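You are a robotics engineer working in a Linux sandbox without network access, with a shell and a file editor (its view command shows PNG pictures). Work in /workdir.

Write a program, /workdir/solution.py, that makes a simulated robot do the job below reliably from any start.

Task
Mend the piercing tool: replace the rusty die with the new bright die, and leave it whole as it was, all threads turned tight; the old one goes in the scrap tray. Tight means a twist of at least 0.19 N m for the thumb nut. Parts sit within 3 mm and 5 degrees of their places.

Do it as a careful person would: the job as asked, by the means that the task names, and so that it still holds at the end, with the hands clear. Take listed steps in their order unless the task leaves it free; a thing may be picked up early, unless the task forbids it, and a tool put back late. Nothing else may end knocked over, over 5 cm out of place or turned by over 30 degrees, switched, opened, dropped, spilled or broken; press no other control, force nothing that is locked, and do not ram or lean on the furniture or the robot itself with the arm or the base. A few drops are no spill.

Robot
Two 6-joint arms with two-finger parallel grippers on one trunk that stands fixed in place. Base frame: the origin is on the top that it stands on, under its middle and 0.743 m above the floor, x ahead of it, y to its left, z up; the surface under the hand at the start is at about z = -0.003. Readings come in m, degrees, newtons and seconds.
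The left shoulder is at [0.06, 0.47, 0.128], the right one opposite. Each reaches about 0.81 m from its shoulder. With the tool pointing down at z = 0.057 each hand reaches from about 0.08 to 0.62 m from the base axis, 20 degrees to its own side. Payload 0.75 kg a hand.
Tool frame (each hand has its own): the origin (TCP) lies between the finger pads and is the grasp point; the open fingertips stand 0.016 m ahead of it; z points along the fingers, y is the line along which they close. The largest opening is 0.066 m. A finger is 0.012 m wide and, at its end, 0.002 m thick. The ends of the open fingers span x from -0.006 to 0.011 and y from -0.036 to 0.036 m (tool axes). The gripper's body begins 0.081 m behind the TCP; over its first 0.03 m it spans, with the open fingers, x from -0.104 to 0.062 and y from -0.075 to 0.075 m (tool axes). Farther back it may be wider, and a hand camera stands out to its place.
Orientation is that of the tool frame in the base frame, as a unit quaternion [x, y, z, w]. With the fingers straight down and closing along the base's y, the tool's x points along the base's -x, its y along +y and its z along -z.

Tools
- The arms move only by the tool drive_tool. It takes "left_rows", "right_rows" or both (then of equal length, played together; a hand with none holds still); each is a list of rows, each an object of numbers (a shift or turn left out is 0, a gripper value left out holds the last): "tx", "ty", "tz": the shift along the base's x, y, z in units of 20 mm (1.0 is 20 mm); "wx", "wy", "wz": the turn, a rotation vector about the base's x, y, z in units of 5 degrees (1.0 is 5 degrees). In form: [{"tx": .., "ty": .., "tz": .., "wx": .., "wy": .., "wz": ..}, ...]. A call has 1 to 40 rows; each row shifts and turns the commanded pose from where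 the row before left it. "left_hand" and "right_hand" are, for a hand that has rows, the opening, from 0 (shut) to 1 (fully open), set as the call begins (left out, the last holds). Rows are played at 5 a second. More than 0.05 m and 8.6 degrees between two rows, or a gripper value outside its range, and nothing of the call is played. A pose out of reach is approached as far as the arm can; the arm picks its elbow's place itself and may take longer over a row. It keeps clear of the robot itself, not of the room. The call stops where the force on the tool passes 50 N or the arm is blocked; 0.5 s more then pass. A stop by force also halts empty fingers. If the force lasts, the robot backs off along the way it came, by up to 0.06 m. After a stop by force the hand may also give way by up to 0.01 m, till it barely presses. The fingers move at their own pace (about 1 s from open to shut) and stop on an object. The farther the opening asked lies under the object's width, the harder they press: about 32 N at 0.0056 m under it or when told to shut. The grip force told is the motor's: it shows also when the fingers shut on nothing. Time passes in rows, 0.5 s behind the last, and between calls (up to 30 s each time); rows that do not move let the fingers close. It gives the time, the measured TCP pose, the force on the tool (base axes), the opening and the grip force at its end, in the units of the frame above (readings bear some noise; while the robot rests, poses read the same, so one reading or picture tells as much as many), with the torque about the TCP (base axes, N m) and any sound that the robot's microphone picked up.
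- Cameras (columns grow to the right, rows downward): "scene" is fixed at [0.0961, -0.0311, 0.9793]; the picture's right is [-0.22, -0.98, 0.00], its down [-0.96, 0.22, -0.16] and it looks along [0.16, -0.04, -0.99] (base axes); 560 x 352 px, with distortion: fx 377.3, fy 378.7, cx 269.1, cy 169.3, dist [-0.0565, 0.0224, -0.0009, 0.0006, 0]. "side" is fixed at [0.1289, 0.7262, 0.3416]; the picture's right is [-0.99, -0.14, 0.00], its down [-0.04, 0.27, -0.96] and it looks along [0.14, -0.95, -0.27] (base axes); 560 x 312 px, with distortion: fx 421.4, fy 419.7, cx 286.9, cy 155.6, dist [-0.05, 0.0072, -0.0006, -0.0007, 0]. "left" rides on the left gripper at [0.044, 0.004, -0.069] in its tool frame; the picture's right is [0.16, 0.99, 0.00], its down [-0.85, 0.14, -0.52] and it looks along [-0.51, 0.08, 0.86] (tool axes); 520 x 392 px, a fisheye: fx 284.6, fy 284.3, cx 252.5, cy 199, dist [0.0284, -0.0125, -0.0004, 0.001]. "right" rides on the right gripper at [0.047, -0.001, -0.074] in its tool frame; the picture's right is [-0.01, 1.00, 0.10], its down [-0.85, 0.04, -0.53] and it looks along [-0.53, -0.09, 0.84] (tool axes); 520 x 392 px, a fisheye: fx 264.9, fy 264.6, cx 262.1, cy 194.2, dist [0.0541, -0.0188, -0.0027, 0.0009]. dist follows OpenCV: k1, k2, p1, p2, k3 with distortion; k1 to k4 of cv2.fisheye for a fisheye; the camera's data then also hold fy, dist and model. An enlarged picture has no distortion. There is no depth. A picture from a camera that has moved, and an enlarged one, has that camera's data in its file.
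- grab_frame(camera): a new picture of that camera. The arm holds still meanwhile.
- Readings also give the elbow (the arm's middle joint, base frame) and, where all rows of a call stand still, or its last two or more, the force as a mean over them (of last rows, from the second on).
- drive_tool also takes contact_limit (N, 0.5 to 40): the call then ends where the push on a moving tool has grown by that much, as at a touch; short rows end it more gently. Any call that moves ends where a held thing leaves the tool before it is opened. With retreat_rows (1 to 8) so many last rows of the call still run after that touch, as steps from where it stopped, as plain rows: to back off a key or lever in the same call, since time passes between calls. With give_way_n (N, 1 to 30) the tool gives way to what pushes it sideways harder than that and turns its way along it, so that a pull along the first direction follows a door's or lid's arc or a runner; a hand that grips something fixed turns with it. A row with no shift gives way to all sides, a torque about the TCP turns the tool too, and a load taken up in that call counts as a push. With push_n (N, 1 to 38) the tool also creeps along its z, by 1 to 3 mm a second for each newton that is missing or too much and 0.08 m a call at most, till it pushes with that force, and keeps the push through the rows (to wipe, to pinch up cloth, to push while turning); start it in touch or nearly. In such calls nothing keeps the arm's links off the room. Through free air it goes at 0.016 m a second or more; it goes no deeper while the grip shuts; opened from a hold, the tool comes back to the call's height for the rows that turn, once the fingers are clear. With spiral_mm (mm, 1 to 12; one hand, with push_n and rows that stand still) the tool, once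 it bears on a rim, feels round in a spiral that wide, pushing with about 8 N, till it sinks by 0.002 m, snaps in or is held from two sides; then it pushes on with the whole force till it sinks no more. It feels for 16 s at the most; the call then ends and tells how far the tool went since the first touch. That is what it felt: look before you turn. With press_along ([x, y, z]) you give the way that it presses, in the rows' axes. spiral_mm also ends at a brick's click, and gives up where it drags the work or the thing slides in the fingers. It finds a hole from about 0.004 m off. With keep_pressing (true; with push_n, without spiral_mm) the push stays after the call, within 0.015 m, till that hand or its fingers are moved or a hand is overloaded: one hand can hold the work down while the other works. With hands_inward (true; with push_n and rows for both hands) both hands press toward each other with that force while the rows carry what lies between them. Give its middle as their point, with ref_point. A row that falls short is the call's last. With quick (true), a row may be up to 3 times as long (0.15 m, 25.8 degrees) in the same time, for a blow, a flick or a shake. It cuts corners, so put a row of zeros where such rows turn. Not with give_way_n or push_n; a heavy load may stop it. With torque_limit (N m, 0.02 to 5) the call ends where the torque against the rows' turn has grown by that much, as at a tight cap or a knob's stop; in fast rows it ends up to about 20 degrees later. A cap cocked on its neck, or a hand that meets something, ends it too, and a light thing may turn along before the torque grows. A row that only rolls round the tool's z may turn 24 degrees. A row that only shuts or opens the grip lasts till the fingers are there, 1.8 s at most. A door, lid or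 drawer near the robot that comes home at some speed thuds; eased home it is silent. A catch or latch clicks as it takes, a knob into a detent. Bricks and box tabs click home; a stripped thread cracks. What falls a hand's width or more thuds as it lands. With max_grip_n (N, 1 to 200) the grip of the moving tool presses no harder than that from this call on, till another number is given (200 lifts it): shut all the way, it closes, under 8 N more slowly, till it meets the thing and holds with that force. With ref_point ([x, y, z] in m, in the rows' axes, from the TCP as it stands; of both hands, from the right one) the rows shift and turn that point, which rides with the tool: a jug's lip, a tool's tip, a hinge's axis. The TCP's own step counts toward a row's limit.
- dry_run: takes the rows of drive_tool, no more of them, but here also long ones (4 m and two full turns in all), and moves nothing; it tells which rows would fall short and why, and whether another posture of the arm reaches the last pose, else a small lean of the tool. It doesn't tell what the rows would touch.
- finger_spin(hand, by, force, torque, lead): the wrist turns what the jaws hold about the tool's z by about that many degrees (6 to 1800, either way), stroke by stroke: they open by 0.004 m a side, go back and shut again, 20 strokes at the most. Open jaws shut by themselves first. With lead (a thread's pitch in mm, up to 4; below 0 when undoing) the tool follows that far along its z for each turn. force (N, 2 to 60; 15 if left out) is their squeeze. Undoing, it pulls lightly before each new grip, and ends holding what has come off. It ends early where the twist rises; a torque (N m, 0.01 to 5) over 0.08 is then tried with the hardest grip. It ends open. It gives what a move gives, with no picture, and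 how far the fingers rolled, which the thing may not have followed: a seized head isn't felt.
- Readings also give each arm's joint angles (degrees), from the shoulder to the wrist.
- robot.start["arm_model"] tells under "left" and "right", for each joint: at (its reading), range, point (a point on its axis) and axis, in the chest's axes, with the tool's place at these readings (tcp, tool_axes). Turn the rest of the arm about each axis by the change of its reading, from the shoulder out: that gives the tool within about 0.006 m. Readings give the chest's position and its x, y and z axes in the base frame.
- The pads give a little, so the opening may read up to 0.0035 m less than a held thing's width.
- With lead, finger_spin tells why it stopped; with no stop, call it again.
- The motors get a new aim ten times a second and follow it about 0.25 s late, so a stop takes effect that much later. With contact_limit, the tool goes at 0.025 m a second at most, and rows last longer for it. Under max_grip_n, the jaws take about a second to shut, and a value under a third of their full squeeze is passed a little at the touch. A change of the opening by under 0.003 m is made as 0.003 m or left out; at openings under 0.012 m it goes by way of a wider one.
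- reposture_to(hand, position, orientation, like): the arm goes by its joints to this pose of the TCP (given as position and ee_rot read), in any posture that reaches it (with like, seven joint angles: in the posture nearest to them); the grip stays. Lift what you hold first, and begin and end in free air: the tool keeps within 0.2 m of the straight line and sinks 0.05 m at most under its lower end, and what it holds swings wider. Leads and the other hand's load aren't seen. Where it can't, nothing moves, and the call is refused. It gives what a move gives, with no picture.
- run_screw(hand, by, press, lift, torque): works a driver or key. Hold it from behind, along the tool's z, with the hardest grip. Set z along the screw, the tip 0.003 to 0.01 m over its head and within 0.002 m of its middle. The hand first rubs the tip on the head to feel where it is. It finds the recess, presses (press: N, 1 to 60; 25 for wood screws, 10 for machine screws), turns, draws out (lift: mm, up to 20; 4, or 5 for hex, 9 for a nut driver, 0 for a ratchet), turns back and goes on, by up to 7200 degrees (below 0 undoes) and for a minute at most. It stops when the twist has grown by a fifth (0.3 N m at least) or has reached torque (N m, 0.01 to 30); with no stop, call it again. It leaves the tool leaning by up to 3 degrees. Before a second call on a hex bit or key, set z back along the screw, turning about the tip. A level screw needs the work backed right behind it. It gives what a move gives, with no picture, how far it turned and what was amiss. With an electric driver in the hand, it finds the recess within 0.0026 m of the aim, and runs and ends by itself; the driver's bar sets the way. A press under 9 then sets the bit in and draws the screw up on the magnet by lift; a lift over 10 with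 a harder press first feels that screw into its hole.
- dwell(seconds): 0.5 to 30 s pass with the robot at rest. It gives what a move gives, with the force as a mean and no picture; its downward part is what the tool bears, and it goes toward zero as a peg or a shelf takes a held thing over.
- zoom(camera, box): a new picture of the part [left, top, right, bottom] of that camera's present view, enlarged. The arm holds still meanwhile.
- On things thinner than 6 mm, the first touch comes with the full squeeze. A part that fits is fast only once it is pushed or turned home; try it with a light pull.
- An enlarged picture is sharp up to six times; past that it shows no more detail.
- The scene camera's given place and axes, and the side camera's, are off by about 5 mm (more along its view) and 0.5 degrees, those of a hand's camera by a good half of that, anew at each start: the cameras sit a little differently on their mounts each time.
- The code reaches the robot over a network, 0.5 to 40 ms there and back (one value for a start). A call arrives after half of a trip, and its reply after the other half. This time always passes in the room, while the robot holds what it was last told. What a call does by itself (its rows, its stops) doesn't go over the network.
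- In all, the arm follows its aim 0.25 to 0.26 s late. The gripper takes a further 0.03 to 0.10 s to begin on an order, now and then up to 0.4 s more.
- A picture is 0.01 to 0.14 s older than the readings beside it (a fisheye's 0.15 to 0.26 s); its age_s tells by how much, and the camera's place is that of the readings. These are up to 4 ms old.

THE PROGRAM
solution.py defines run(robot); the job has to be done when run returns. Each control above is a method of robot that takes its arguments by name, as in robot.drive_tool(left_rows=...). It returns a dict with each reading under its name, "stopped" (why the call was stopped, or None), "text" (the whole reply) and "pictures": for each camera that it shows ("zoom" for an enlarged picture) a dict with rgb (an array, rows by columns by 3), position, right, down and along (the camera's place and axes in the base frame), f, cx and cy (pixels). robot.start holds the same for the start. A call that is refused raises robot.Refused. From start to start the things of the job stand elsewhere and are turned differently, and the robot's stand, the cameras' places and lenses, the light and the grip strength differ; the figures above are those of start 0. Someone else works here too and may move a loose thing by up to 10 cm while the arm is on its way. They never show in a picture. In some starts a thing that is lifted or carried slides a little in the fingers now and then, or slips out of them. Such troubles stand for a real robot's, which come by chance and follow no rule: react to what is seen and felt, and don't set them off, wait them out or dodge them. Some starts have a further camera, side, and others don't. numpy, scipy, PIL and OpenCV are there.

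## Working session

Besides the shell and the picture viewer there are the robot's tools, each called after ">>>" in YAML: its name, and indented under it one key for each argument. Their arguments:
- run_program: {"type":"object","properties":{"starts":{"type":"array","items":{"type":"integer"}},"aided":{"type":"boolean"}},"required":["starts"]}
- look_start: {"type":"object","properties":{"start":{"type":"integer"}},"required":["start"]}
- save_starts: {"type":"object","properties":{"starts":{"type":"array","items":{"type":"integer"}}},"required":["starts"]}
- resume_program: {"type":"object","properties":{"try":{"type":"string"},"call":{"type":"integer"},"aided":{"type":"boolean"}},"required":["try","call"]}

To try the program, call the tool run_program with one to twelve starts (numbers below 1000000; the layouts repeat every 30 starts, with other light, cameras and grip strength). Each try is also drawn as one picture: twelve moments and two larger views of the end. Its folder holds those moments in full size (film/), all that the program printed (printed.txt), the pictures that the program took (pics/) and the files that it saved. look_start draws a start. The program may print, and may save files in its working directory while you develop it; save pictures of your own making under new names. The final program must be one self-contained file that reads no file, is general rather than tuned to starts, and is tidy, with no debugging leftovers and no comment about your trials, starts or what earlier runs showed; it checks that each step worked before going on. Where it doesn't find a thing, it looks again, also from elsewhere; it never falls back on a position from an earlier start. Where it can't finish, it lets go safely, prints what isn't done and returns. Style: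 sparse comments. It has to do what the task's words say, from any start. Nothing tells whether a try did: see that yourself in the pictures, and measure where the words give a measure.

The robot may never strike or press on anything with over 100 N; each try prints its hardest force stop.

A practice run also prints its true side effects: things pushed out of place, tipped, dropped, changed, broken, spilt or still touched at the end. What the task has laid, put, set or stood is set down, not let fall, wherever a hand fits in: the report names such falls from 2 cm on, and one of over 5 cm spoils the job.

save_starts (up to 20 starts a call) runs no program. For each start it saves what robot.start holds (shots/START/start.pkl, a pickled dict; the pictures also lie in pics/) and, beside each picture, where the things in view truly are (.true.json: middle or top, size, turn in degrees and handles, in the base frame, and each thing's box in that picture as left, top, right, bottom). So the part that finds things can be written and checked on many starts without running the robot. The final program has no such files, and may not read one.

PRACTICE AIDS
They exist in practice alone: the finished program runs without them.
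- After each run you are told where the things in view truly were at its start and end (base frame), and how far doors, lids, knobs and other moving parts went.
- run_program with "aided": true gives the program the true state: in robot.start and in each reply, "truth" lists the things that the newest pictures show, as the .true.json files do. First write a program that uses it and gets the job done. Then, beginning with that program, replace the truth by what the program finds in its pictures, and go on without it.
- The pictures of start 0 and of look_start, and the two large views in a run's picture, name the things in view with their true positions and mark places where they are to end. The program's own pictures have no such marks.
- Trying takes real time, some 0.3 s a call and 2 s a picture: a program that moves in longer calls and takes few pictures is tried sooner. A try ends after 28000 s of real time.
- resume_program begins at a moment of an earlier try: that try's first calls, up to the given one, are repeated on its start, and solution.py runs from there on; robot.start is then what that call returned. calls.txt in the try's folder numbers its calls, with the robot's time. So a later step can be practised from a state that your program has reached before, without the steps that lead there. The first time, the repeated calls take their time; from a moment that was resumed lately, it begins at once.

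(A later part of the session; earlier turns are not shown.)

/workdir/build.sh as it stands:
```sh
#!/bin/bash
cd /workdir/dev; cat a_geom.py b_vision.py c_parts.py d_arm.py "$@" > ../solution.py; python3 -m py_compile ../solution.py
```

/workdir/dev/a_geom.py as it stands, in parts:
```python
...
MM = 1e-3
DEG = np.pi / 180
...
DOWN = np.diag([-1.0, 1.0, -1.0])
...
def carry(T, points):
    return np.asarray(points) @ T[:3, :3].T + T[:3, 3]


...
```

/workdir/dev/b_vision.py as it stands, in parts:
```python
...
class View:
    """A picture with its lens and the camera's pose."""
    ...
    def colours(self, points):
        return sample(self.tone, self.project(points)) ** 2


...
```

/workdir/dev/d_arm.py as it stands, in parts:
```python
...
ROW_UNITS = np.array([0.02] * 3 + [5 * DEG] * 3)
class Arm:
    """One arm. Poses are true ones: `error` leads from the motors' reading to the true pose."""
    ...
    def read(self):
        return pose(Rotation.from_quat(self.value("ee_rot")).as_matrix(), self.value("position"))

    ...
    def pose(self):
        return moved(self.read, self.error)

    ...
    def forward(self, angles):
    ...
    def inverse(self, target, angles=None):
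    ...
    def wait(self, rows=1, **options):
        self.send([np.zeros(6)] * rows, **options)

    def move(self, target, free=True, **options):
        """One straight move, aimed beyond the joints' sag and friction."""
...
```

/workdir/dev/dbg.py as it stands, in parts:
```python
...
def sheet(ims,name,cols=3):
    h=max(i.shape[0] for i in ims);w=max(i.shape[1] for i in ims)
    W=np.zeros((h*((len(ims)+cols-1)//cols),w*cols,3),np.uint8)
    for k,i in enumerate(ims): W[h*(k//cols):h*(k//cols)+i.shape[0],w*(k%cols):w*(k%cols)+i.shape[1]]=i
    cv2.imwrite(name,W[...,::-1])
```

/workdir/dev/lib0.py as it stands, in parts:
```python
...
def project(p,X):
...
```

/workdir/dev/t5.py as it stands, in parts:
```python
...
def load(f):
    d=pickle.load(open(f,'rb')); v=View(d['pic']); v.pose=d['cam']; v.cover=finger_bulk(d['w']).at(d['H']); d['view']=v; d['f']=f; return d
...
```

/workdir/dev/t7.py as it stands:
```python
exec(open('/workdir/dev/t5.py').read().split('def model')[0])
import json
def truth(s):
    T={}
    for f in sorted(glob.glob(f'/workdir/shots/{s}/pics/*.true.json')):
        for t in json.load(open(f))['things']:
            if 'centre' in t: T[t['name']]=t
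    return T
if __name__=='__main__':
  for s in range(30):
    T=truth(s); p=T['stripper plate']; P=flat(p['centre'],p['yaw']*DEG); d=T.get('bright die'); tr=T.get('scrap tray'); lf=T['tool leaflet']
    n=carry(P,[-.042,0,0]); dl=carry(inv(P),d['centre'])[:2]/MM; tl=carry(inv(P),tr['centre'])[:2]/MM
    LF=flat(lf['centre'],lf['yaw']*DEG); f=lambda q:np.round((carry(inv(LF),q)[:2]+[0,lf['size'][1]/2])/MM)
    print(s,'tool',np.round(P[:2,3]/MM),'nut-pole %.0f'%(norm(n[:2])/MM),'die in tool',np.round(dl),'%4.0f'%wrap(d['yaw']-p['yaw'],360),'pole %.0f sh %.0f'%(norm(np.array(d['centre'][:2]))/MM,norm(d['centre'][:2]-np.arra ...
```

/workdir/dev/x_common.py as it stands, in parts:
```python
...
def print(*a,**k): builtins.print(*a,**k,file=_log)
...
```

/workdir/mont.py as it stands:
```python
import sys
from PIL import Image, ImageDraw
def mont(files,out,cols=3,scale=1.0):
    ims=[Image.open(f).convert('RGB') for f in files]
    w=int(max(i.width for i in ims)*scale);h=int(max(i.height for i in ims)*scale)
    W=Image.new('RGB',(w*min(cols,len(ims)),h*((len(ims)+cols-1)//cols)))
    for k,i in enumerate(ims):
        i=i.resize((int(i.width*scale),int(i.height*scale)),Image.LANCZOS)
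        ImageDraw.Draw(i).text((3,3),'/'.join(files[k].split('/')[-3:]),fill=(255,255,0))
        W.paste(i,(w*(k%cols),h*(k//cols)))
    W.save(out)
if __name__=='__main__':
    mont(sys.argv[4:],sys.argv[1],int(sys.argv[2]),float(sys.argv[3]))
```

View /tmp/m.png

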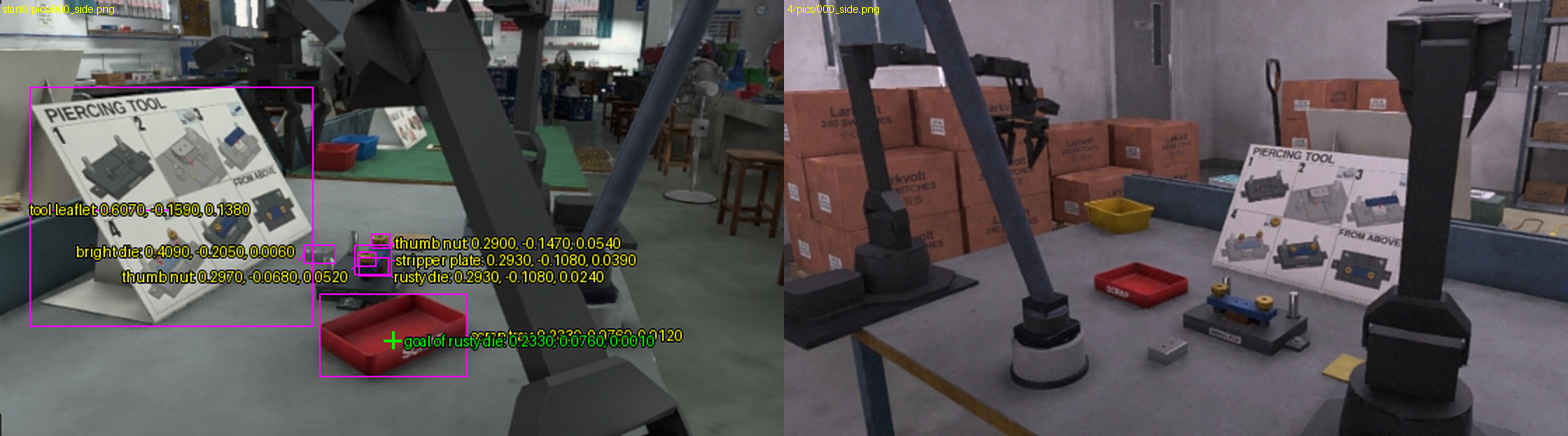

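```bash
cd /workdir && sed -i "s/tr=T.get('scrap tray');/tr=T.get('scrap tray',dict(centre=[9,9,9]));/; s/d=T.get('bright die');/d=T.get('bright die',dict(centre=[9,9,9],yaw=0));/" dev/t7.py && python3 dev/t7.py; cat > dev/e8.py <<'EOF'
import pickle
def run(robot):
    r,l=Arm(robot,'right'),Arm(robot,'left')
    l.move(pose(DOWN,[.25,.42,.28])); r.move(pose(DOWN,[.27,-.47,.28])); r.wait()
    lens=View(robot.start['pictures']['scene'])
    def zoom(pts,name):
        uv=lens.project(np.array(pts)); box=np.clip(np.r_[uv.min(0),uv.max(0)],0,[lens.width,lens.height]*2)
        z=robot.zoom(camera='scene',box=[int(v) for v in box]); pickle.dump(dict(pic=z['pictures']['zoom'],truth=z['truth']),open(name+'.pkl','wb')); cv2.imwrite(name+'.png',z['pictures']['zoom']['rgb'][...,::-1]); return z['truth']
    T=zoom([[x,y,0] for x in(-.05,.55) for y in (-.58,.32)],'over')
    for t in T:
        if 'centre' in t and t['name'] in('bright die','stripper plate'):
            k=.05 if t['name']=='bright die' else .11
            zoom([np.array(t['centre'])+[i*k*.7,j*k,0] for i in(-1,1) for j in(-1,1)],t['name'].split()[1])
EOF
./build.sh e8.py
```

```text
0 tool [ 293. -108.] nut-pole 303 die in tool [ 89. 122.]  -98 pole 457 sh 438 tray [-179.  -73.] d-t 332 leaf [0.446, 0.204, 0.282] die [ 83. -84.] tool [  10. -216.]
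1 tool [ 228. -171.] nut-pole 265 die in tool [   4. -149.] -177 pole 180 sh 309 tray [-9901.  7939.] d-t 12788 leaf [0.454, 0.208, 0.287] die [   8. -365.] tool [  -3. -217.]
2 tool [233. -61.] nut-pole 238 die in tool [-22. -72.]   50 pole 167 sh 450 tray [-198. -125.] d-t 184 leaf [0.414, 0.19, 0.262] die [  -6. -303.] tool [  -9. -228.]
3 tool [205. -84.] nut-pole 207 die in tool [323. -19.] -138 pole 456 sh 156 tray [-277.    6.] d-t 601 leaf [0.393, 0.18, 0.248] die [ 226. -167.] tool [ -98. -165.]
4 tool [ 254. -173.] nut-pole 290 die in tool [ -39. -137.]  -90 pole 171 sh 355 tray [-10037.   7739.] d-t 12728 leaf [0.393, 0.18, 0.248] die [   6. -366.] tool [  41. -227.]
5 tool [ 287. -143.] nut-pole 302 die in tool [182. -96.] -170 pole 389 sh 200 tray [-8513.  9330.] d-t 12823 leaf [0.443, 0.203, 0.28] die [  17. -282.] tool [-129. -137.]
6 tool [ 306. -149.] nut-pole 322 die in tool [311. -68.]   71 pole 528 sh 194 tray [-259.   -6.] d-t 573 leaf [0.422, 0.193, 0.266] die [ 200. -263.] tool [ -90. -132.]
7 tool [ 339. -168.] nut-pole 358 die in tool [  82. -140.]  171 pole 334 sh 255 tray [-240.   21.] d-t 360 leaf [0.431, 0.197, 0.272] die [ 129. -309.] tool [  44. -171.]
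8 tool [ 289. -121.] nut-pole 297 die in tool [ -56. -151.]  128 pole 154 sh 401 tray [-252.  -49.] d-t 222 leaf [0.415, 0.19, 0.262] die [ -35. -362.] tool [  23. -211.]
9 tool [ 283. -133.] nut-pole 298 die in tool [252. -16.]  -15 pole 466 sh 220 tray [-9284.  8556.] d-t 12822 leaf [0.415, 0.19, 0.262] die [ 187. -141.] tool [ -66. -157.]
10 tool [325. -80.] nut-pole 324 die in tool [183. -56.] -139 pole 391 sh 303 tray [-146. -106.] d-t 332 leaf [0.391, 0.179, 0.247] die [ 217. -134.] tool [  26. -138.]
11 tool [211. -77.] nut-pole 210 die in tool [203. -36.]  146 pole 344 sh 231 tray [-230.  -78.] d-t 436 leaf [0.425, 0.195, 0.269] die [ 214. -160.] tool [   8. -166.]
12 tool [217. -74.] nut-pole 218 die in tool [ 106. -208.]   24 pole 187 sh 287 tray [-243.    6.] d-t 409 leaf [0.435, 0.199, 0.275] die [  13. -459.] tool [ -89. -249.]
13 tool [ 168. -184.] nut-pole 223 die in tool [154.  10.]  -93 pole 375 sh 167 tray [-10057.   7824.] d-t 12857 leaf [0.447, 0.205, 0.282] die [ 151. -231.] tool [   2. -193.]Traceback (most recent call last):
  File "/workdir/dev/t7.py", line 11, in <module>
    T=truth(s); p=T['stripper plate']; P=flat(p['centre'],p['yaw']*DEG); d=T.get('bright die',dict(centre=[9,9,9],yaw=0)); tr=T.get('scrap tray',dict(centre=[9,9,9])); lf=T['tool leaflet']
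                                                                                                                                                                           ~^^^^^^^^^^^^^^^^
KeyError: 'tool leaflet'
```

>>> run_program:
  starts: [31,32,33,39,40,42,43,45,47,49,54,57]
  aided: true

```text
start 31: the program ran to its end; ended at 4 s after 6 calls; force stops 0; side effects: none; picture: runs/014_start31/film.png
truly, at the start (base frame, m): bright die middle [0.079, -0.162, 0.01], turned 88.0 degrees; stripper plate middle [0.228, -0.171, 0.045], turned -95.0 degrees; thumb nut middle [0.232, -0.129, 0.06], turned 67.0 degrees; thumb nut middle [0.224, -0.213, 0.06], turned -45.0 degrees; rusty die middle [0.228, -0.171, 0.029], turned -95.0 degrees; scrap tray top [0.145, 0.055, 0.004], turned -89.0 degrees; tool leaflet middle [0.545, -0.219, 0.143], turned -98.0 degrees; die bench bin middle [0.618, 0.376, 0.029], turned -116.0 degrees
truly, at the end (base frame, m): bright die middle [0.079, -0.162, 0.01], turned 88.0 degrees; stripper plate middle [0.228, -0.171, 0.045], turned -95.0 degrees; thumb nut middle [0.232, -0.129, 0.06], turned 67.0 degrees; thumb nut middle [0.224, -0.213, 0.06], turned -45.0 degrees; rusty die middle [0.228, -0.171, 0.029], turned -95.0 degrees; scrap tray top [0.145, 0.055, 0.004], turned -89.0 degrees; tool leaflet middle [0.545, -0.219, 0.143], turned -98.0 degrees

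start 32: the program ran to its end; ended at 6 s after 6 calls; force stops 0; side effects: none; picture: runs/014_start32/film.png
truly, at the start (base frame, m): bright die middle [0.164, -0.032, 0.007], turned -46.0 degrees; stripper plate middle [0.233, -0.061, 0.039], turned -96.0 degrees; thumb nut middle [0.238, -0.021, 0.053], turned -96.0 degrees; thumb nut middle [0.229, -0.101, 0.053], turned 107.0 degrees; rusty die middle [0.233, -0.061, 0.024], turned -96.0 degrees; scrap tray top [0.129, 0.149, 0.001], turned -95.0 degrees; tool leaflet middle [0.522, -0.206, 0.128], turned -115.0 degrees; scrap tray middle [0.129, 0.149, 0.012], turned -95.0 degrees
truly, at the end (base frame, m): bright die middle [0.164, -0.032, 0.007], turned -46.0 degrees; stripper plate middle [0.233, -0.061, 0.039], turned -96.0 degrees; thumb nut middle [0.238, -0.021, 0.053], turned -96.0 degrees; thumb nut middle [0.229, -0.101, 0.053], turned 107.0 degrees; rusty die middle [0.233, -0.061, 0.024], turned -96.0 degrees; scrap tray top [0.129, 0.149, 0.001], turned -95.0 degrees; scrap tray middle [0.129, 0.149, 0.012], turned -95.0 degrees; tool leaflet middle [0.522, -0.206, 0.128], turned -115.0 degrees

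start 33: the program ran to its end; ended at 6 s after 6 calls; force stops 0; side effects: none; picture: runs/014_start33/film.png
truly, at the start (base frame, m): bright die middle [0.203, -0.408, 0.005], turned 135.0 degrees; stripper plate middle [0.205, -0.084, 0.04], turned -87.0 degrees; thumb nut middle [0.203, -0.042, 0.054], turned -87.0 degrees; thumb nut middle [0.208, -0.126, 0.054], turned -87.0 degrees; rusty die middle [0.205, -0.084, 0.024], turned -87.0 degrees; scrap tray top [0.196, 0.193, -0.001], turned -83.0 degrees; tool leaflet middle [0.46, -0.182, 0.119], turned -90.0 degrees; scrap tray middle [0.196, 0.193, 0.011], turned -83.0 degrees
truly, at the end (base frame, m): bright die middle [0.203, -0.408, 0.005], turned 135.0 degrees; stripper plate middle [0.205, -0.084, 0.04], turned -87.0 degrees; thumb nut middle [0.203, -0.042, 0.054], turned -87.0 degrees; thumb nut middle [0.208, -0.126, 0.054], turned -87.0 degrees; rusty die middle [0.205, -0.084, 0.024], turned -87.0 degrees; scrap tray top [0.196, 0.193, -0.001], turned -83.0 degrees; scrap tray middle [0.196, 0.193, 0.011], turned -83.0 degrees; die bench bin middle [0.523, 0.517, 0.027], turned -24.0 degrees; tool leaflet middle [0.46, -0.182, 0.119], turned -90.0 degrees

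start 39: the program ran to its end; ended at 4 s after 6 calls; force stops 0; side effects: none; picture: runs/014_start39/film.png
truly, at the start (base frame, m): bright die middle [0.263, -0.385, 0.012], turned -106.0 degrees; stripper plate middle [0.283, -0.133, 0.043], turned -91.0 degrees; thumb nut middle [0.284, -0.09, 0.057], turned -91.0 degrees; thumb nut middle [0.282, -0.175, 0.058], turned 2.0 degrees; rusty die middle [0.283, -0.133, 0.027], turned -91.0 degrees; scrap tray top [0.166, 0.046, 0.002], turned -95.0 degrees; tool leaflet middle [0.523, -0.233, 0.129], turned -98.0 degrees; die bench bin middle [0.623, 0.431, 0.027], turned -58.0 degrees
truly, at the end (base frame, m): bright die middle [0.263, -0.385, 0.012], turned -106.0 degrees; stripper plate middle [0.283, -0.133, 0.043], turned -91.0 degrees; thumb nut middle [0.284, -0.09, 0.057], turned -91.0 degrees; thumb nut middle [0.282, -0.175, 0.058], turned 2.0 degrees; rusty die middle [0.283, -0.133, 0.027], turned -91.0 degrees; scrap tray top [0.166, 0.046, 0.002], turned -95.0 degrees; tool leaflet middle [0.523, -0.233, 0.129], turned -98.0 degrees

start 40: the program ran to its end; ended at 6 s after 6 calls; force stops 0; side effects: none; picture: runs/014_start40/film.png
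truly, at the start (base frame, m): bright die middle [0.285, -0.267, 0.005], turned 135.0 degrees; stripper plate middle [0.325, -0.08, 0.035], turned -85.0 degrees; thumb nut middle [0.322, -0.04, 0.049], turned -85.0 degrees; thumb nut middle [0.329, -0.12, 0.051], turned 147.0 degrees; rusty die middle [0.325, -0.08, 0.02], turned -85.0 degrees; scrap tray top [0.207, 0.056, -0.003], turned -90.0 degrees; scrap tray middle [0.207, 0.056, 0.008], turned -90.0 degrees; tool leaflet middle [0.552, -0.106, 0.116], turned -103.0 degrees
truly, at the end (base frame, m): bright die middle [0.285, -0.267, 0.005], turned 135.0 degrees; stripper plate middle [0.325, -0.08, 0.035], turned -85.0 degrees; thumb nut middle [0.322, -0.04, 0.049], turned -85.0 degrees; thumb nut middle [0.329, -0.12, 0.051], turned 147.0 degrees; rusty die middle [0.325, -0.08, 0.02], turned -85.0 degrees; scrap tray top [0.207, 0.056, -0.003], turned -90.0 degrees; die bench bin middle [0.583, 0.519, 0.024], turned -30.0 degrees

start 42: the program ran to its end; ended at 6 s after 6 calls; force stops 0; side effects: none; picture: runs/014_start42/film.png
truly, at the start (base frame, m): bright die middle [0.013, -0.187, 0.007], turned -64.0 degrees; stripper plate middle [0.217, -0.074, 0.041], turned -88.0 degrees; thumb nut middle [0.215, -0.032, 0.057], turned -173.0 degrees; thumb nut middle [0.218, -0.116, 0.055], turned -88.0 degrees; rusty die middle [0.217, -0.074, 0.025], turned -88.0 degrees; scrap tray top [0.215, 0.169, 0.001], turned -67.0 degrees; scrap tray middle [0.215, 0.169, 0.011], turned -67.0 degrees; tool leaflet middle [0.57, -0.145, 0.134], turned -87.0 degrees
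truly, at the end (base frame, m): bright die middle [0.013, -0.187, 0.007], turned -64.0 degrees; stripper plate middle [0.217, -0.074, 0.041], turned -88.0 degrees; thumb nut middle [0.215, -0.032, 0.057], turned -173.0 degrees; thumb nut middle [0.218, -0.116, 0.055], turned -88.0 degrees; rusty die middle [0.217, -0.074, 0.025], turned -88.0 degrees; scrap tray top [0.215, 0.169, 0.001], turned -67.0 degrees; scrap tray middle [0.215, 0.169, 0.011], turned -67.0 degrees; die bench bin middle [0.535, 0.525, 0.026], turned -26.0 degrees

start 43: the program ran to its end; ended at 4 s after 6 calls; force stops 0; side effects: none; picture: runs/014_start43/film.png
truly, at the start (base frame, m): bright die middle [0.161, -0.339, 0.004], turned 172.0 degrees; stripper plate middle [0.168, -0.184, 0.035], turned -96.0 degrees; thumb nut middle [0.172, -0.143, 0.051], turned 112.0 degrees; thumb nut middle [0.163, -0.226, 0.05], turned 154.0 degrees; rusty die middle [0.168, -0.184, 0.02], turned -96.0 degrees; scrap tray top [0.143, 0.017, -0.005], turned -88.0 degrees; tool leaflet middle [0.457, -0.121, 0.133], turned -78.0 degrees; die bench bin middle [0.625, 0.372, 0.024], turned -95.0 degrees
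truly, at the end (base frame, m): bright die middle [0.161, -0.339, 0.004], turned 172.0 degrees; stripper plate middle [0.168, -0.184, 0.035], turned -96.0 degrees; thumb nut middle [0.172, -0.143, 0.051], turned 112.0 degrees; thumb nut middle [0.163, -0.226, 0.05], turned 154.0 degrees; rusty die middle [0.168, -0.184, 0.02], turned -96.0 degrees; scrap tray top [0.143, 0.017, -0.005], turned -88.0 degrees; tool leaflet middle [0.457, -0.121, 0.133], turned -78.0 degrees

start 45: the program ran to its end; ended at 5 s after 6 calls; force stops 0; side effects: none; picture: runs/014_start45/film.png
truly, at the start (base frame, m): bright die middle [0.426, -0.286, 0.002], turned -58.0 degrees; stripper plate middle [0.32, -0.156, 0.036], turned -85.0 degrees; thumb nut middle [0.316, -0.115, 0.052], turned 33.0 degrees; thumb nut middle [0.323, -0.198, 0.052], turned 46.0 degrees; rusty die middle [0.32, -0.156, 0.021], turned -85.0 degrees; scrap tray top [0.197, 0.103, -0.004], turned -73.0 degrees; scrap tray middle [0.197, 0.103, 0.007], turned -73.0 degrees; tool leaflet middle [0.549, -0.074, 0.121], turned -78.0 degrees
truly, at the end (base frame, m): bright die middle [0.426, -0.286, 0.002], turned -58.0 degrees; stripper plate middle [0.32, -0.156, 0.036], turned -85.0 degrees; thumb nut middle [0.316, -0.115, 0.052], turned 33.0 degrees; thumb nut middle [0.323, -0.198, 0.052], turned 46.0 degrees; rusty die middle [0.32, -0.156, 0.021], turned -85.0 degrees; scrap tray top [0.197, 0.103, -0.004], turned -73.0 degrees; scrap tray middle [0.197, 0.103, 0.007], turned -73.0 degrees; die bench bin middle [0.589, 0.476, 0.021], turned -61.0 degrees

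start 47: the program ran to its end; ended at 4 s after 6 calls; force stops 0; side effects: none; picture: runs/014_start47/film.png
truly, at the start (base frame, m): bright die middle [0.389, -0.23, 0.003], turned -43.0 degrees; stripper plate middle [0.211, -0.143, 0.037], turned -89.0 degrees; thumb nut middle [0.211, -0.102, 0.051], turned 29.0 degrees; thumb nut middle [0.212, -0.185, 0.051], turned -89.0 degrees; rusty die middle [0.211, -0.143, 0.021], turned -89.0 degrees; scrap tray top [0.151, 0.112, -0.002], turned -107.0 degrees; die bench bin middle [0.543, 0.439, 0.022], turned -120.0 degrees
truly, at the end (base frame, m): bright die middle [0.389, -0.23, 0.003], turned -43.0 degrees; stripper plate middle [0.211, -0.143, 0.037], turned -89.0 degrees; thumb nut middle [0.211, -0.102, 0.051], turned 29.0 degrees; thumb nut middle [0.212, -0.185, 0.051], turned -89.0 degrees; rusty die middle [0.211, -0.143, 0.021], turned -89.0 degrees; scrap tray top [0.151, 0.112, -0.002], turned -107.0 degrees; die bench bin middle [0.543, 0.439, 0.022], turned -120.0 degrees; scrap tray middle [0.151, 0.112, 0.009], turned -107.0 degrees

start 49: the program ran to its end; ended at 6 s after 6 calls; force stops 0; side effects: none; picture: runs/014_start49/film.png
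truly, at the start (base frame, m): bright die middle [0.017, -0.173, 0.004], turned 115.0 degrees; stripper plate middle [0.177, -0.063, 0.038], turned -86.0 degrees; thumb nut middle [0.174, -0.021, 0.053], turned -111.0 degrees; thumb nut middle [0.18, -0.104, 0.052], turned -86.0 degrees; rusty die middle [0.177, -0.063, 0.023], turned -86.0 degrees; scrap tray top [0.16, 0.174, -0.001], turned -87.0 degrees; tool leaflet middle [0.464, -0.12, 0.138], turned -74.0 degrees; scrap tray middle [0.16, 0.174, 0.011], turned -87.0 degrees
truly, at the end (base frame, m): bright die middle [0.017, -0.173, 0.004], turned 115.0 degrees; stripper plate middle [0.177, -0.063, 0.038], turned -86.0 degrees; thumb nut middle [0.174, -0.021, 0.053], turned -111.0 degrees; thumb nut middle [0.18, -0.104, 0.052], turned -86.0 degrees; rusty die middle [0.177, -0.063, 0.023], turned -86.0 degrees; scrap tray top [0.16, 0.174, -0.001], turned -87.0 degrees; die bench bin middle [0.465, 0.525, 0.023], turned -124.0 degrees; scrap tray middle [0.16, 0.174, 0.011], turned -87.0 degrees; tool leaflet middle [0.464, -0.12, 0.138], turned -74.0 degrees

start 54: the program ran to its end; ended at 6 s after 6 calls; force stops 0; side effects: none; picture: runs/014_start54/film.png
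truly, at the start (base frame, m): bright die middle [0.378, -0.243, 0.002], turned -110.0 degrees; stripper plate middle [0.321, -0.123, 0.036], turned -91.0 degrees; thumb nut middle [0.322, -0.081, 0.051], turned -91.0 degrees; thumb nut middle [0.32, -0.166, 0.051], turned -91.0 degrees; rusty die middle [0.321, -0.123, 0.02], turned -91.0 degrees; scrap tray top [0.38, 0.126, -0.004], turned -67.0 degrees; scrap tray middle [0.38, 0.126, 0.006], turned -67.0 degrees; tool leaflet middle [0.614, -0.235, 0.122], turned -78.0 degrees
truly, at the end (base frame, m): bright die middle [0.378, -0.243, 0.002], turned -110.0 degrees; stripper plate middle [0.321, -0.123, 0.036], turned -91.0 degrees; thumb nut middle [0.322, -0.081, 0.051], turned -91.0 degrees; thumb nut middle [0.32, -0.166, 0.051], turned -91.0 degrees; rusty die middle [0.321, -0.123, 0.02], turned -91.0 degrees; scrap tray top [0.38, 0.126, -0.004], turned -67.0 degrees; scrap tray middle [0.38, 0.126, 0.006], turned -67.0 degrees

start 57: the program ran to its end; ended at 6 s after 6 calls; force stops 0; side effects: none; picture: runs/014_start57/film.png
truly, at the start (base frame, m): bright die middle [0.017, -0.134, 0.004], turned 149.0 degrees; stripper plate middle [0.154, -0.06, 0.037], turned -93.0 degrees; thumb nut middle [0.156, -0.02, 0.05], turned -93.0 degrees; thumb nut middle [0.152, -0.099, 0.052], turned -35.0 degrees; rusty die middle [0.154, -0.06, 0.022], turned -93.0 degrees; scrap tray top [0.179, 0.195, -0.001], turned -100.0 degrees; tool leaflet middle [0.351, -0.094, 0.118], turned -88.0 degrees; scrap tray middle [0.179, 0.195, 0.009], turned -100.0 degrees
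truly, at the end (base frame, m): bright die middle [0.017, -0.134, 0.004], turned 149.0 degrees; stripper plate middle [0.154, -0.06, 0.037], turned -93.0 degrees; thumb nut middle [0.156, -0.02, 0.05], turned -93.0 degrees; thumb nut middle [0.152, -0.099, 0.052], turned -35.0 degrees; rusty die middle [0.154, -0.06, 0.022], turned -93.0 degrees; scrap tray top [0.179, 0.195, -0.001], turned -100.0 degrees; scrap tray middle [0.179, 0.195, 0.009], turned -100.0 degrees; die bench bin middle [0.52, 0.484, 0.024], turned -83.0 degrees; tool leaflet middle [0.351, -0.094, 0.118], turned -88.0 degrees
```

```bash
cd /workdir && python3 mont.py /tmp/m.png 4 0.85 runs/014_*/over.png && python3 mont.py /tmp/m2.png 6 0.5 runs/014_*/die.png runs/014_*/plate.png
```

```text
(no output)
```

View /tmp/m.png

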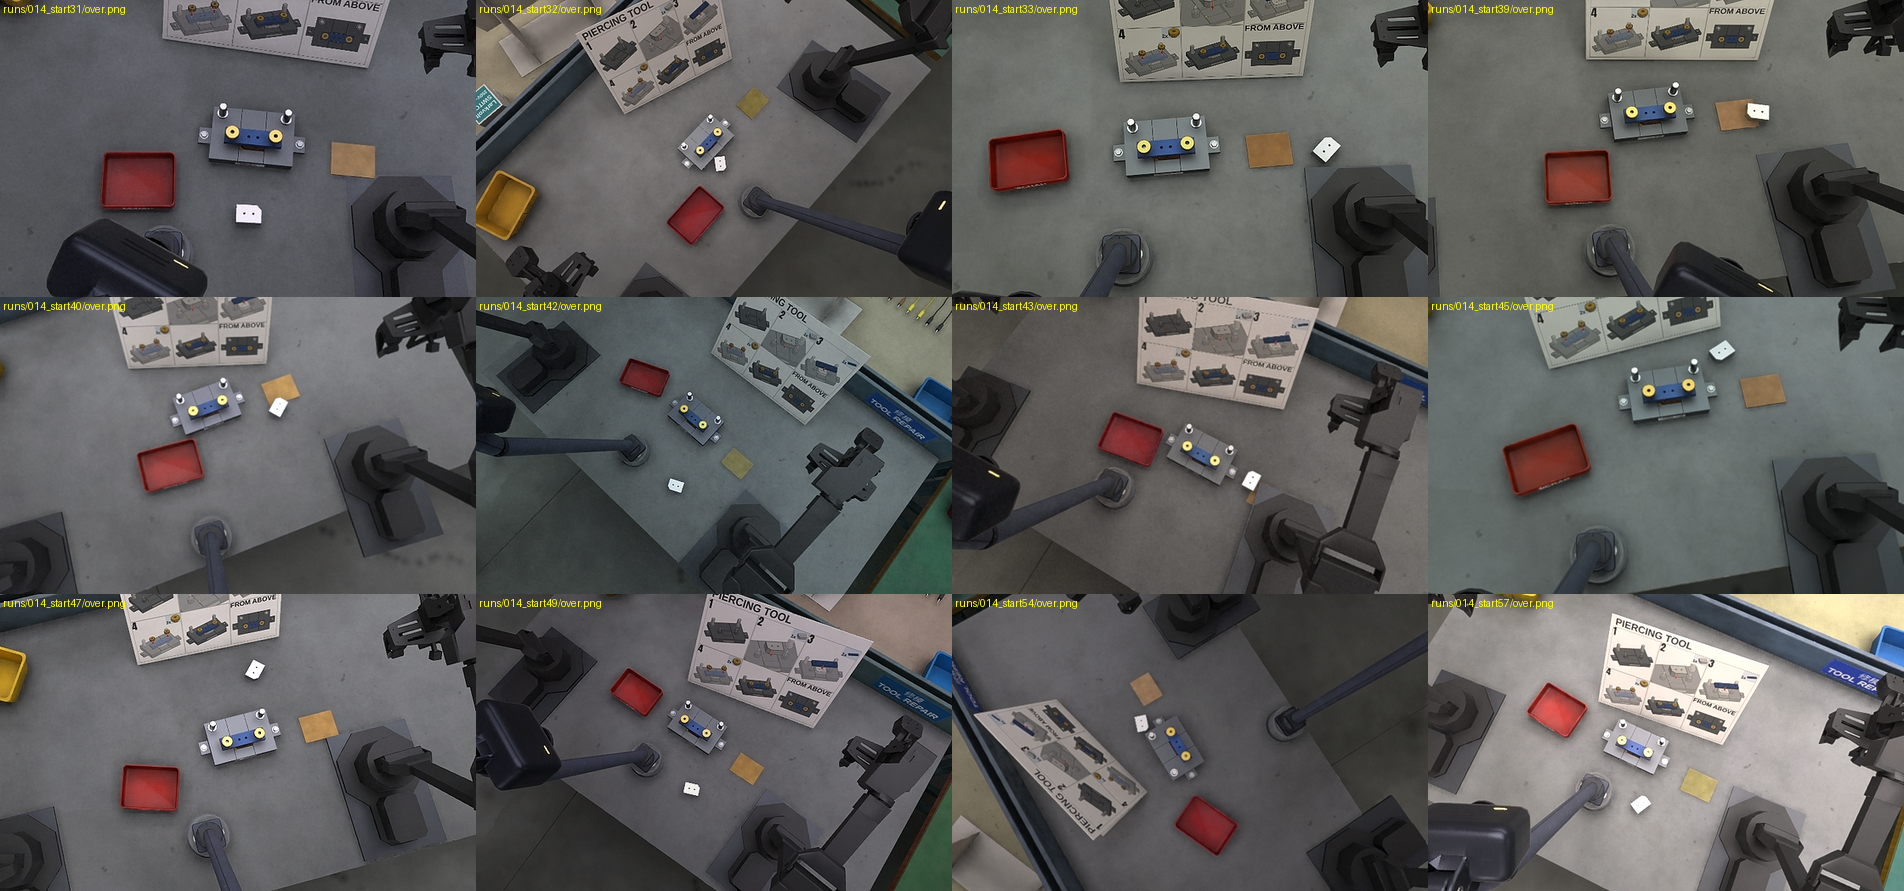

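View /tmp/m2.png

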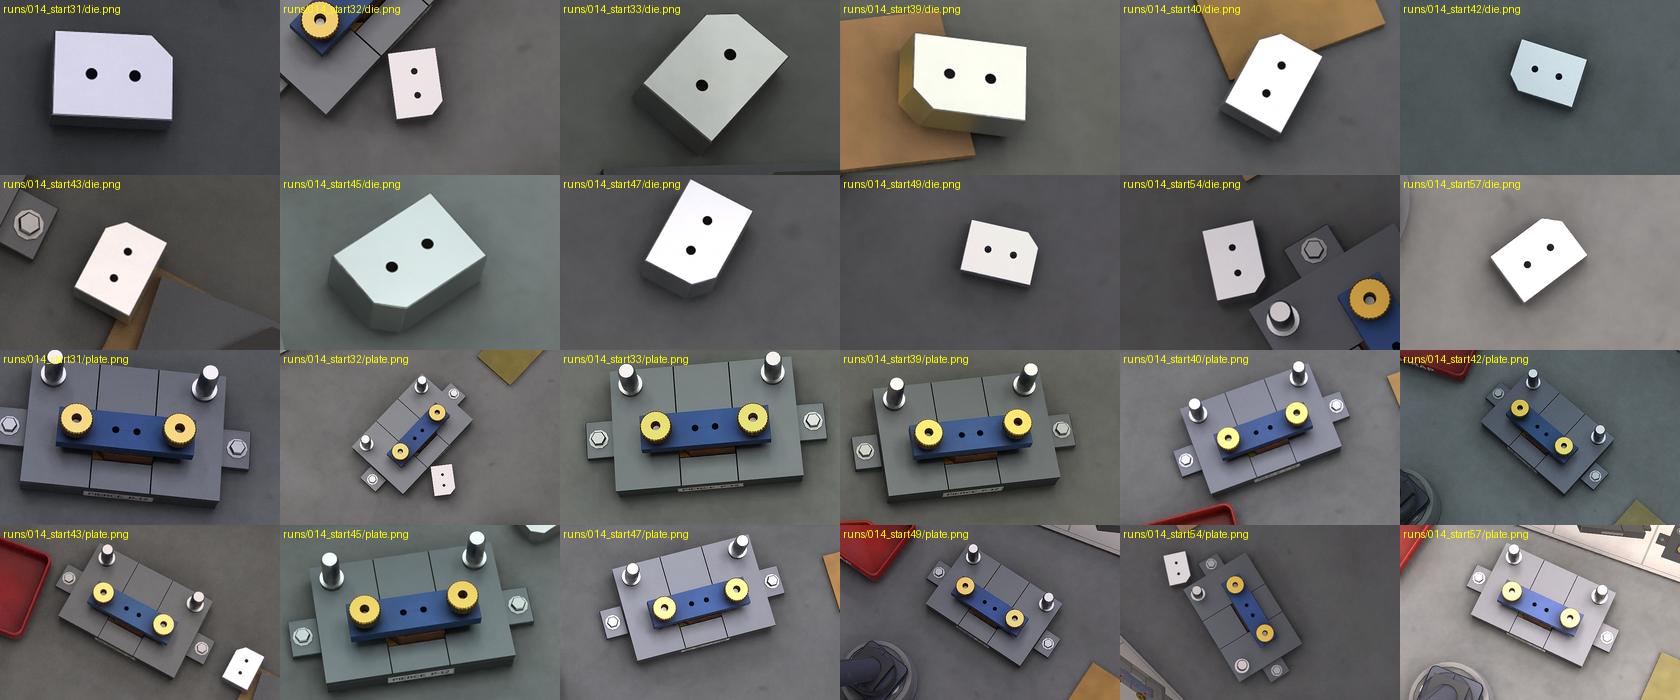

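```bash
cd /workdir && cat > /tmp/t.py <<'EOF'
exec(open('/workdir/dev/t5.py').read().split('def model')[0]); exec(open('/workdir/dev/d_arm.py').read())
class R: pass
M=[]
for s in range(30):
    r=R(); r.start=pickle.load(open(f'/workdir/shots/{s}/start.pkl','rb')); a=Arm(r,'right'); p=r.start['pictures']
    M.append(np.r_[a.mount[:3,3]/MM,a.mount[:3,2],p['right']['f'],p['right']['rgb'].shape[:2],p['right'].get('model')=='fisheye',p['scene']['position'],p['scene']['f'],r.start['right_position'],r.start['left_position']])
M=np.array(M); print(M.min(0)); print(M.max(0))
EOF
python3 /tmp/t.py; cat > dev/e9.py <<'EOF'
def run(robot):
    r,l=Arm(robot,'right'),Arm(robot,'left')
    l.move(pose(DOWN,[.25,.42,.28])); 
    names=("tx", "ty", "tz", "wx", "wy", "wz")
    for p in ([.156,-.02,.065],[.017,-.134,.02],[.161,-.339,.02],[.203,-.408,.02],[.143,.017,.03],[.129,.149,.03]):
        r.move(pose(DOWN,[.25,-.2,.15]))
        q=r.inverse(pose(DOWN,p)); out=''
        for j in range(-170,171,20):
            q[5]=j*DEG; T=r.forward(q)[0]; yaw=q[0]-q[5]
            rows=[np.r_[0,0,0,0,0,yaw/2],np.r_[T[:2,3]-r.aim[:2,3],0,0,0,yaw/2],np.r_[0,0,T[2,3]-r.aim[2,3],0,0,0]]
            d=robot.dry_run(right_rows=[dict(zip(names,map(float,s/ROW_UNITS))) for s in rows])
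            if d['text']!=out: print(p,j,{k:v for k,v in d.items()})
            out=d['text']
EOF
./build.sh e9.py
```

```text
[ 43.91  -4.22 -75.68  -0.64  -0.1    0.77 264.6  392.   520.     1.    -0.23  -0.37   0.94 287.6    0.27  -0.48   0.23   0.28  -0.     0.2 ]
[ 54.37   8.16 -69.38  -0.51   0.03   0.86 295.5  392.   520.     1.     0.27   0.24   1.47 482.8    0.4   -0.17   0.35   0.4    0.47   0.3 ]
```

>>> run_program:
  starts: [57]
  aided: true

```text
start 57: the program ran to its end; ended at 9 s after 115 calls; force stops 0; side effects: none; picture: runs/015_start57/film.png
truly, at the start (base frame, m): bright die middle [0.017, -0.134, 0.004], turned 149.0 degrees; stripper plate middle [0.154, -0.06, 0.037], turned -93.0 degrees; thumb nut middle [0.156, -0.02, 0.05], turned -93.0 degrees; thumb nut middle [0.152, -0.099, 0.052], turned -35.0 degrees; rusty die middle [0.154, -0.06, 0.022], turned -93.0 degrees; scrap tray top [0.179, 0.195, -0.001], turned -100.0 degrees; tool leaflet middle [0.351, -0.094, 0.118], turned -88.0 degrees; scrap tray middle [0.179, 0.195, 0.009], turned -100.0 degrees
truly, at the end (base frame, m): bright die middle [0.017, -0.134, 0.004], turned 149.0 degrees; stripper plate middle [0.154, -0.06, 0.037], turned -93.0 degrees; thumb nut middle [0.156, -0.02, 0.05], turned -93.0 degrees; thumb nut middle [0.152, -0.099, 0.052], turned -35.0 degrees; rusty die middle [0.154, -0.06, 0.022], turned -93.0 degrees; scrap tray top [0.179, 0.195, -0.001], turned -100.0 degrees; tool leaflet middle [0.351, -0.094, 0.118], turned -88.0 degrees; scrap tray middle [0.179, 0.195, 0.009], turned -100.0 degrees; die bench bin middle [0.52, 0.484, 0.024], turned -83.0 degrees
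, 'foot_top_z': [0.043, 0.058]}, {'name': 'thumb nut', 'centre': [0.152, -0.099, 0.052], 'size': [0.026, 0.026, 0.016], 'yaw': -35.0, 'tilt': 0, 'foot_top_z': [0.044, 0.06]}, {'name': 'rusty die', 'centre': [0.154, -0.06, 0.022], 'size': [0.046, 0.033, 0.019], 'yaw': -93.0, 'tilt': 0, 'foot_top_z': [0.013, 0.031]}, {'name': 'scrap tray', 'top': [0.179, 0.195, -0.001], 'size': [0.137, 0.108], 'yaw': -100.0}, {'name': 'tool leaflet', 'centre': [0.351, -0.094, 0.118], 'size': [0.39, 0.179, 0.246], 'yaw': -88.0, 'tilt': 0, 'foot_top_z': [-0.005, 0.242]}, {'name': 'scrap tray', 'centre': [0.179, 0.195, 0.009], 'size': [0.143, 0.114, 0.028], 'yaw': -100.0, 'tilt': 0, 'foot_top_z': [-0.005, 0.023]}, {'name': 'die bench bin', 'centre': [0.52, 0.484, 0.024], 'size': [0.16, 0.113, 0.058], 'yaw': -83.0, 'tilt': 0, 'foot_top_z': [-0.005, 0.053]}], 'pictures': {}}
[0.129, 0.149, 0.03] 170 {'stopped': None, 'text': 'right hand would fall short: row 2, 3 (row 2: the arm is stretched; short by 0.038 m and 5.0 degrees; another posture of the arm reaches the last pose)', 'right hand would fall short': 'row 2, 3 (row 2: the arm is stretched; short by 0.038 m and 5.0 degrees; another posture of the arm reaches the last pose)', 'truth': [{'name': 'bright die', 'centre': [0.017, -0.134, 0.004], 'size': [0.046, 0.033, 0.019], 'yaw': 149.0, 'tilt': 0, 'foot_top_z': [-0.005, 0.014]}, {'name': 'stripper plate', 'centre': [0.154, -0.06, 0.037], 'size': [0.107, 0.03, 0.011], 'yaw': -93.0, 'tilt': 0, 'foot_top_z': [0.031, 0.043]}, {'name': 'thumb nut', 'centre': [0.156, -0.02, 0.05], 'size': [0.026, 0.026, 0.016], 'yaw': -93.0, 'tilt': 0, 'foot_top_z': [0.043, 0.058]}, {'name': 'thumb nut', 'centre': [0.152, -0.099, 0.052], 'size': [0.026, 0.026, 0.016], 'yaw': -35.0, 'tilt': 0, 'foot_top_z': [0.044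, 0.06]}, {'name': 'rusty die', 'centre': [0.154, -0.06, 0.022], 'size': [0.046, 0.033, 0.019], 'yaw': -93.0, 'tilt': 0, 'foot_top_z': [0.013, 0.031]}, {'name': 'scrap tray', 'top': [0.179, 0.195, -0.001], 'size': [0.137, 0.108], 'yaw': -100.0}, {'name': 'tool leaflet', 'centre': [0.351, -0.094, 0.118], 'size': [0.39, 0.179, 0.246], 'yaw': -88.0, 'tilt': 0, 'foot_top_z': [-0.005, 0.242]}, {'name': 'scrap tray', 'centre': [0.179, 0.195, 0.009], 'size': [0.143, 0.114, 0.028], 'yaw': -100.0, 'tilt': 0, 'foot_top_z': [-0.005, 0.023]}, {'name': 'die bench bin', 'centre': [0.52, 0.484, 0.024], 'size': [0.16, 0.113, 0.058], 'yaw': -83.0, 'tilt': 0, 'foot_top_z': [-0.005, 0.053]}], 'pictures': {}}
```

```bash
cd /workdir && sed -E "s/\{'stopped': None, 'text': '([^']*)'.*/\1/; s/right hand would fall short://; s/another posture of the arm reaches the last pose/AP/" runs/015_start57/printed.txt | cut -c1-200; grep -m1 -v 'fall short' runs/015_start57/printed.txt | cut -c1-250
```

```text
[0.156, -0.02, 0.065] -170 every row is in reach
[0.017, -0.134, 0.02] -170 every row is in reach
[0.161, -0.339, 0.02] -170 every row is in reach
[0.161, -0.339, 0.02] -130 {'stopped': None, 'text': " row 3 (row 3: the arm would meet the robot's body; short by 0.033 m and 0.0 degrees; no clear posture reaches the last pose from here; it does wi
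[0.161, -0.339, 0.02] -110 {'stopped': None, 'text': " row 3 (row 3: the arm would meet the robot's body; short by 0.041 m and 0.0 degrees; no clear posture reaches the last pose from here; it does wi
[0.161, -0.339, 0.02] -90 {'stopped': None, 'text': " row 3 (row 3: the arm would meet the robot's body; short by 0.04 m and 0.0 degrees; no clear posture reaches the last pose from here; it does with
[0.161, -0.339, 0.02] -70 {'stopped': None, 'text': " row 3 (row 3: the arm would meet the robot's body; short by 0.039 m and 0.0 degrees; no clear posture reaches the last pose from here; it does wit
[0.161, -0.339, 0.02] -50 {'stopped': None, 'text': " row 3 (row 3: the arm would meet the robot's body; short by 0.018 m and 0.0 degrees; no clear posture reaches the last pose from here; it does wit
[0.161, -0.339, 0.02] -30 every row is in reach
[0.161, -0.339, 0.02] 30 {'stopped': None, 'text': " row 3 (row 3: the arm would meet the robot's body; short by 0.016 m and 0.0 degrees; no clear posture reaches the last pose from here; it does with
[0.161, -0.339, 0.02] 50 {'stopped': None, 'text': " row 3 (row 3: the arm would meet the robot's body; short by 0.04 m and 0.0 degrees; no clear posture reaches the last pose from here; it does with 
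[0.161, -0.339, 0.02] 70 {'stopped': None, 'text': " row 3 (row 3: the arm would meet the robot's body; short by 0.047 m and 0.0 degrees; no clear posture reaches the last pose from here; it does with
[0.161, -0.339, 0.02] 90 {'stopped': None, 'text': " row 3 (row 3: the arm would meet the robot's body; short by 0.043 m and 0.0 degrees; no clear posture reaches the last pose from here; it does with
[0.161, -0.339, 0.02] 110 {'stopped': None, 'text': " row 3 (row 3: the arm would meet the robot's body; short by 0.042 m and 0.0 degrees; no clear posture reaches the last pose from here; it does wit
[0.161, -0.339, 0.02] 130 {'stopped': None, 'text': " row 3 (row 3: the arm would meet the robot's body; short by 0.021 m and 0.0 degrees; no clear posture reaches the last pose from here; it does wit
[0.161, -0.339, 0.02] 150 every row is in reach
[0.203, -0.408, 0.02] -170 every row is in reach
[0.203, -0.408, 0.02] -130 {'stopped': None, 'text': " row 3 (row 3: the arm would meet the robot's body; short by 0.04 m and 0.0 degrees; no clear posture reaches the last pose from here; it does wit
[0.203, -0.408, 0.02] -110 {'stopped': None, 'text': " row 3 (row 3: the arm would meet the robot's body; short by 0.057 m and 0.0 degrees; no clear posture reaches the last pose from here; it does wi
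[0.203, -0.408, 0.02] -90 {'stopped': None, 'text': " row 3 (row 3: the arm would meet the robot's body; short by 0.061 m and 0.0 degrees; no clear posture reaches the last pose from here; it does wit
[0.203, -0.408, 0.02] -70 {'stopped': None, 'text': " row 3 (row 3: the arm would meet the robot's body; short by 0.067 m and 0.0 degrees; no clear posture reaches the last pose from here)", 'right ha
[0.203, -0.408, 0.02] -50 {'stopped': None, 'text': " row 3 (row 3: the arm would meet the robot's body; short by 0.06 m and 0.0 degrees; no clear posture reaches the last pose from here; it does with
[0.203, -0.408, 0.02] -30 {'stopped': None, 'text': " row 3 (row 3: the arm would meet the robot's body; short by 0.028 m and 0.0 degrees; no clear posture reaches the last pose from here; it does wit
[0.203, -0.408, 0.02] -10 every row is in reach
[0.203, -0.408, 0.02] 50 {'stopped': None, 'text': " row 3 (row 3: the arm would meet the robot's body; short by 0.047 m and 0.0 degrees; no clear posture reaches the last pose from here; it does with
[0.203, -0.408, 0.02] 70 {'stopped': None, 'text': " row 3 (row 3: the arm would meet the robot's body; short by 0.066 m and 0.0 degrees; no clear posture reaches the last pose from here; it does with
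[0.203, -0.408, 0.02] 90 {'stopped': None, 'text': " row 3 (row 3: the arm would meet the robot's body; short by 0.067 m and 0.0 degrees; no clear posture reaches the last pose from here; it does with
[0.203, -0.408, 0.02] 110 {'stopped': None, 'text': " row 3 (row 3: the arm would meet the robot's body; short by 0.064 m and 0.0 degrees; no clear posture reaches the last pose from here; it does wit
[0.203, -0.408, 0.02] 130 {'stopped': None, 'text': " row 3 (row 3: the arm would meet the robot's body; short by 0.053 m and 0.0 degrees; no clear posture reaches the last pose from here; it does wit
[0.203, -0.408, 0.02] 150 {'stopped': None, 'text': " row 3 (row 3: the arm would meet the robot's body; short by 0.027 m and 0.0 degrees; no clear posture reaches the last pose from here; it does wit
[0.203, -0.408, 0.02] 170 every row is in reach
[0.143, 0.017, 0.03] -170 every row is in reach
[0.129, 0.149, 0.03] -170  row 2, 3 (row 2: the arm is stretched; short by 0.041 m and 14.0 degrees; AP)
[0.129, 0.149, 0.03] -150  row 2, 3 (row 2: the arm is stretched; short by 0.041 m and 13.0 degrees; AP)
[0.129, 0.149, 0.03] -130  row 2, 3 (row 2: the arm is stretched; short by 0.041 m and 12.0 degrees; AP)
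[0.129, 0.149, 0.03] -110  row 2, 3 (row 2: the arm is stretched; short by 0.041 m and 11.0 degrees; AP)
[0.129, 0.149, 0.03] -90  row 2, 3 (row 2: the arm is stretched; short by 0.041 m and 10.0 degrees; AP)
[0.129, 0.149, 0.03] -70  row 2, 3 (row 2: the arm is stretched; short by 0.042 m and 10.0 degrees; AP)
[0.129, 0.149, 0.03] -50  row 2, 3 (row 2: the arm is stretched; short by 0.041 m and 8.0 degrees; AP)
[0.129, 0.149, 0.03] -30  row 2, 3 (row 2: the arm is stretched; short by 0.038 m and 6.0 degrees; AP)
[0.129, 0.149, 0.03] -10  row 2, 3 (row 2: the arm is stretched; short by 0.038 m and 5.0 degrees; AP)
[0.129, 0.149, 0.03] 10  row 2, 3 (row 2: the arm is stretched; short by 0.037 m and 4.0 degrees; AP)
[0.129, 0.149, 0.03] 30  row 2, 3 (row 2: the arm is stretched; short by 0.037 m and 3.0 degrees; AP)
[0.129, 0.149, 0.03] 50  row 2, 3 (row 2: the arm is stretched; short by 0.036 m and 2.0 degrees; AP)
[0.129, 0.149, 0.03] 70  row 2, 3 (row 2: the arm is stretched; short by 0.035 m and 1.0 degrees; AP)
[0.129, 0.149, 0.03] 90  row 2, 3 (row 2: the arm is stretched; short by 0.035 m and 0.0 degrees; AP)
[0.129, 0.149, 0.03] 110  row 2, 3 (row 2: the arm is stretched; short by 0.036 m and 1.0 degrees; AP)
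[0.129, 0.149, 0.03] 130  row 2, 3 (row 2: the arm is stretched; short by 0.037 m and 2.0 degrees; AP)
[0.129, 0.149, 0.03] 150  row 2, 3 (row 2: the arm is stretched; short by 0.037 m and 3.0 degrees; AP)
[0.129, 0.149, 0.03] 170  row 2, 3 (row 2: the arm is stretched; short by 0.038 m and 5.0 degrees; AP)
[0.156, -0.02, 0.065] -170 {'stopped': None, 'text': 'every row is in reach', 'every row is in reach': '', 'truth': [{'name': 'bright die', 'centre': [0.017, -0.134, 0.004], 'size': [0.046, 0.033, 0.019], 'yaw': 149.0, 'tilt': 0, 'foot_top_z': [-0.00
```

```bash
cd /workdir && cat > dev/t8.py <<'EOF'
exec(open('/workdir/dev/t5.py').read().split('def model')[0])
fs=sorted(glob.glob('/workdir/runs/009_start4/*_nut.N')+glob.glob('/workdir/runs/011_start4/*_nut.N')+glob.glob('/workdir/runs/012_start4/*_nut.N'))
ims=[]
for f in ['/workdir/runs/009_start4/004_nut.N','/workdir/runs/009_start4/015_nut.N','/workdir/runs/012_start4/016_nut.N']:
    d=load(f[:-1]+'pkl'); N=pickle.load(open(f,'rb')); u=d['s']*MM
    X,Y=np.meshgrid(np.arange(-15,15,.05),np.arange(-15,15,.05)); P=carry(N,np.stack([X,Y,np.full_like(X,15.7)],-1)*u)
    im=np.clip(d['view'].colours(P)*1.3,0,255).astype(np.uint8); ims.append(im)
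    A,Rr=np.meshgrid(np.arange(720)*np.pi/360,np.arange(11.8,12.4,.1)); c=d['view'].colours(carry(N,np.stack([Rr*np.cos(A),Rr*np.sin(A),np.full_like(A,15.7)],-1)*u)).mean((0,2)); sp=abs(np.fft.rfft(c)); print(np.argsort(-sp[15:60])[:3]+15)
sheet(ims,'/tmp/m.png',3)
EOF
python3 dev/t8.py
```

```text
[32 30 37]
[30 33 28]
[31 32 30]
```

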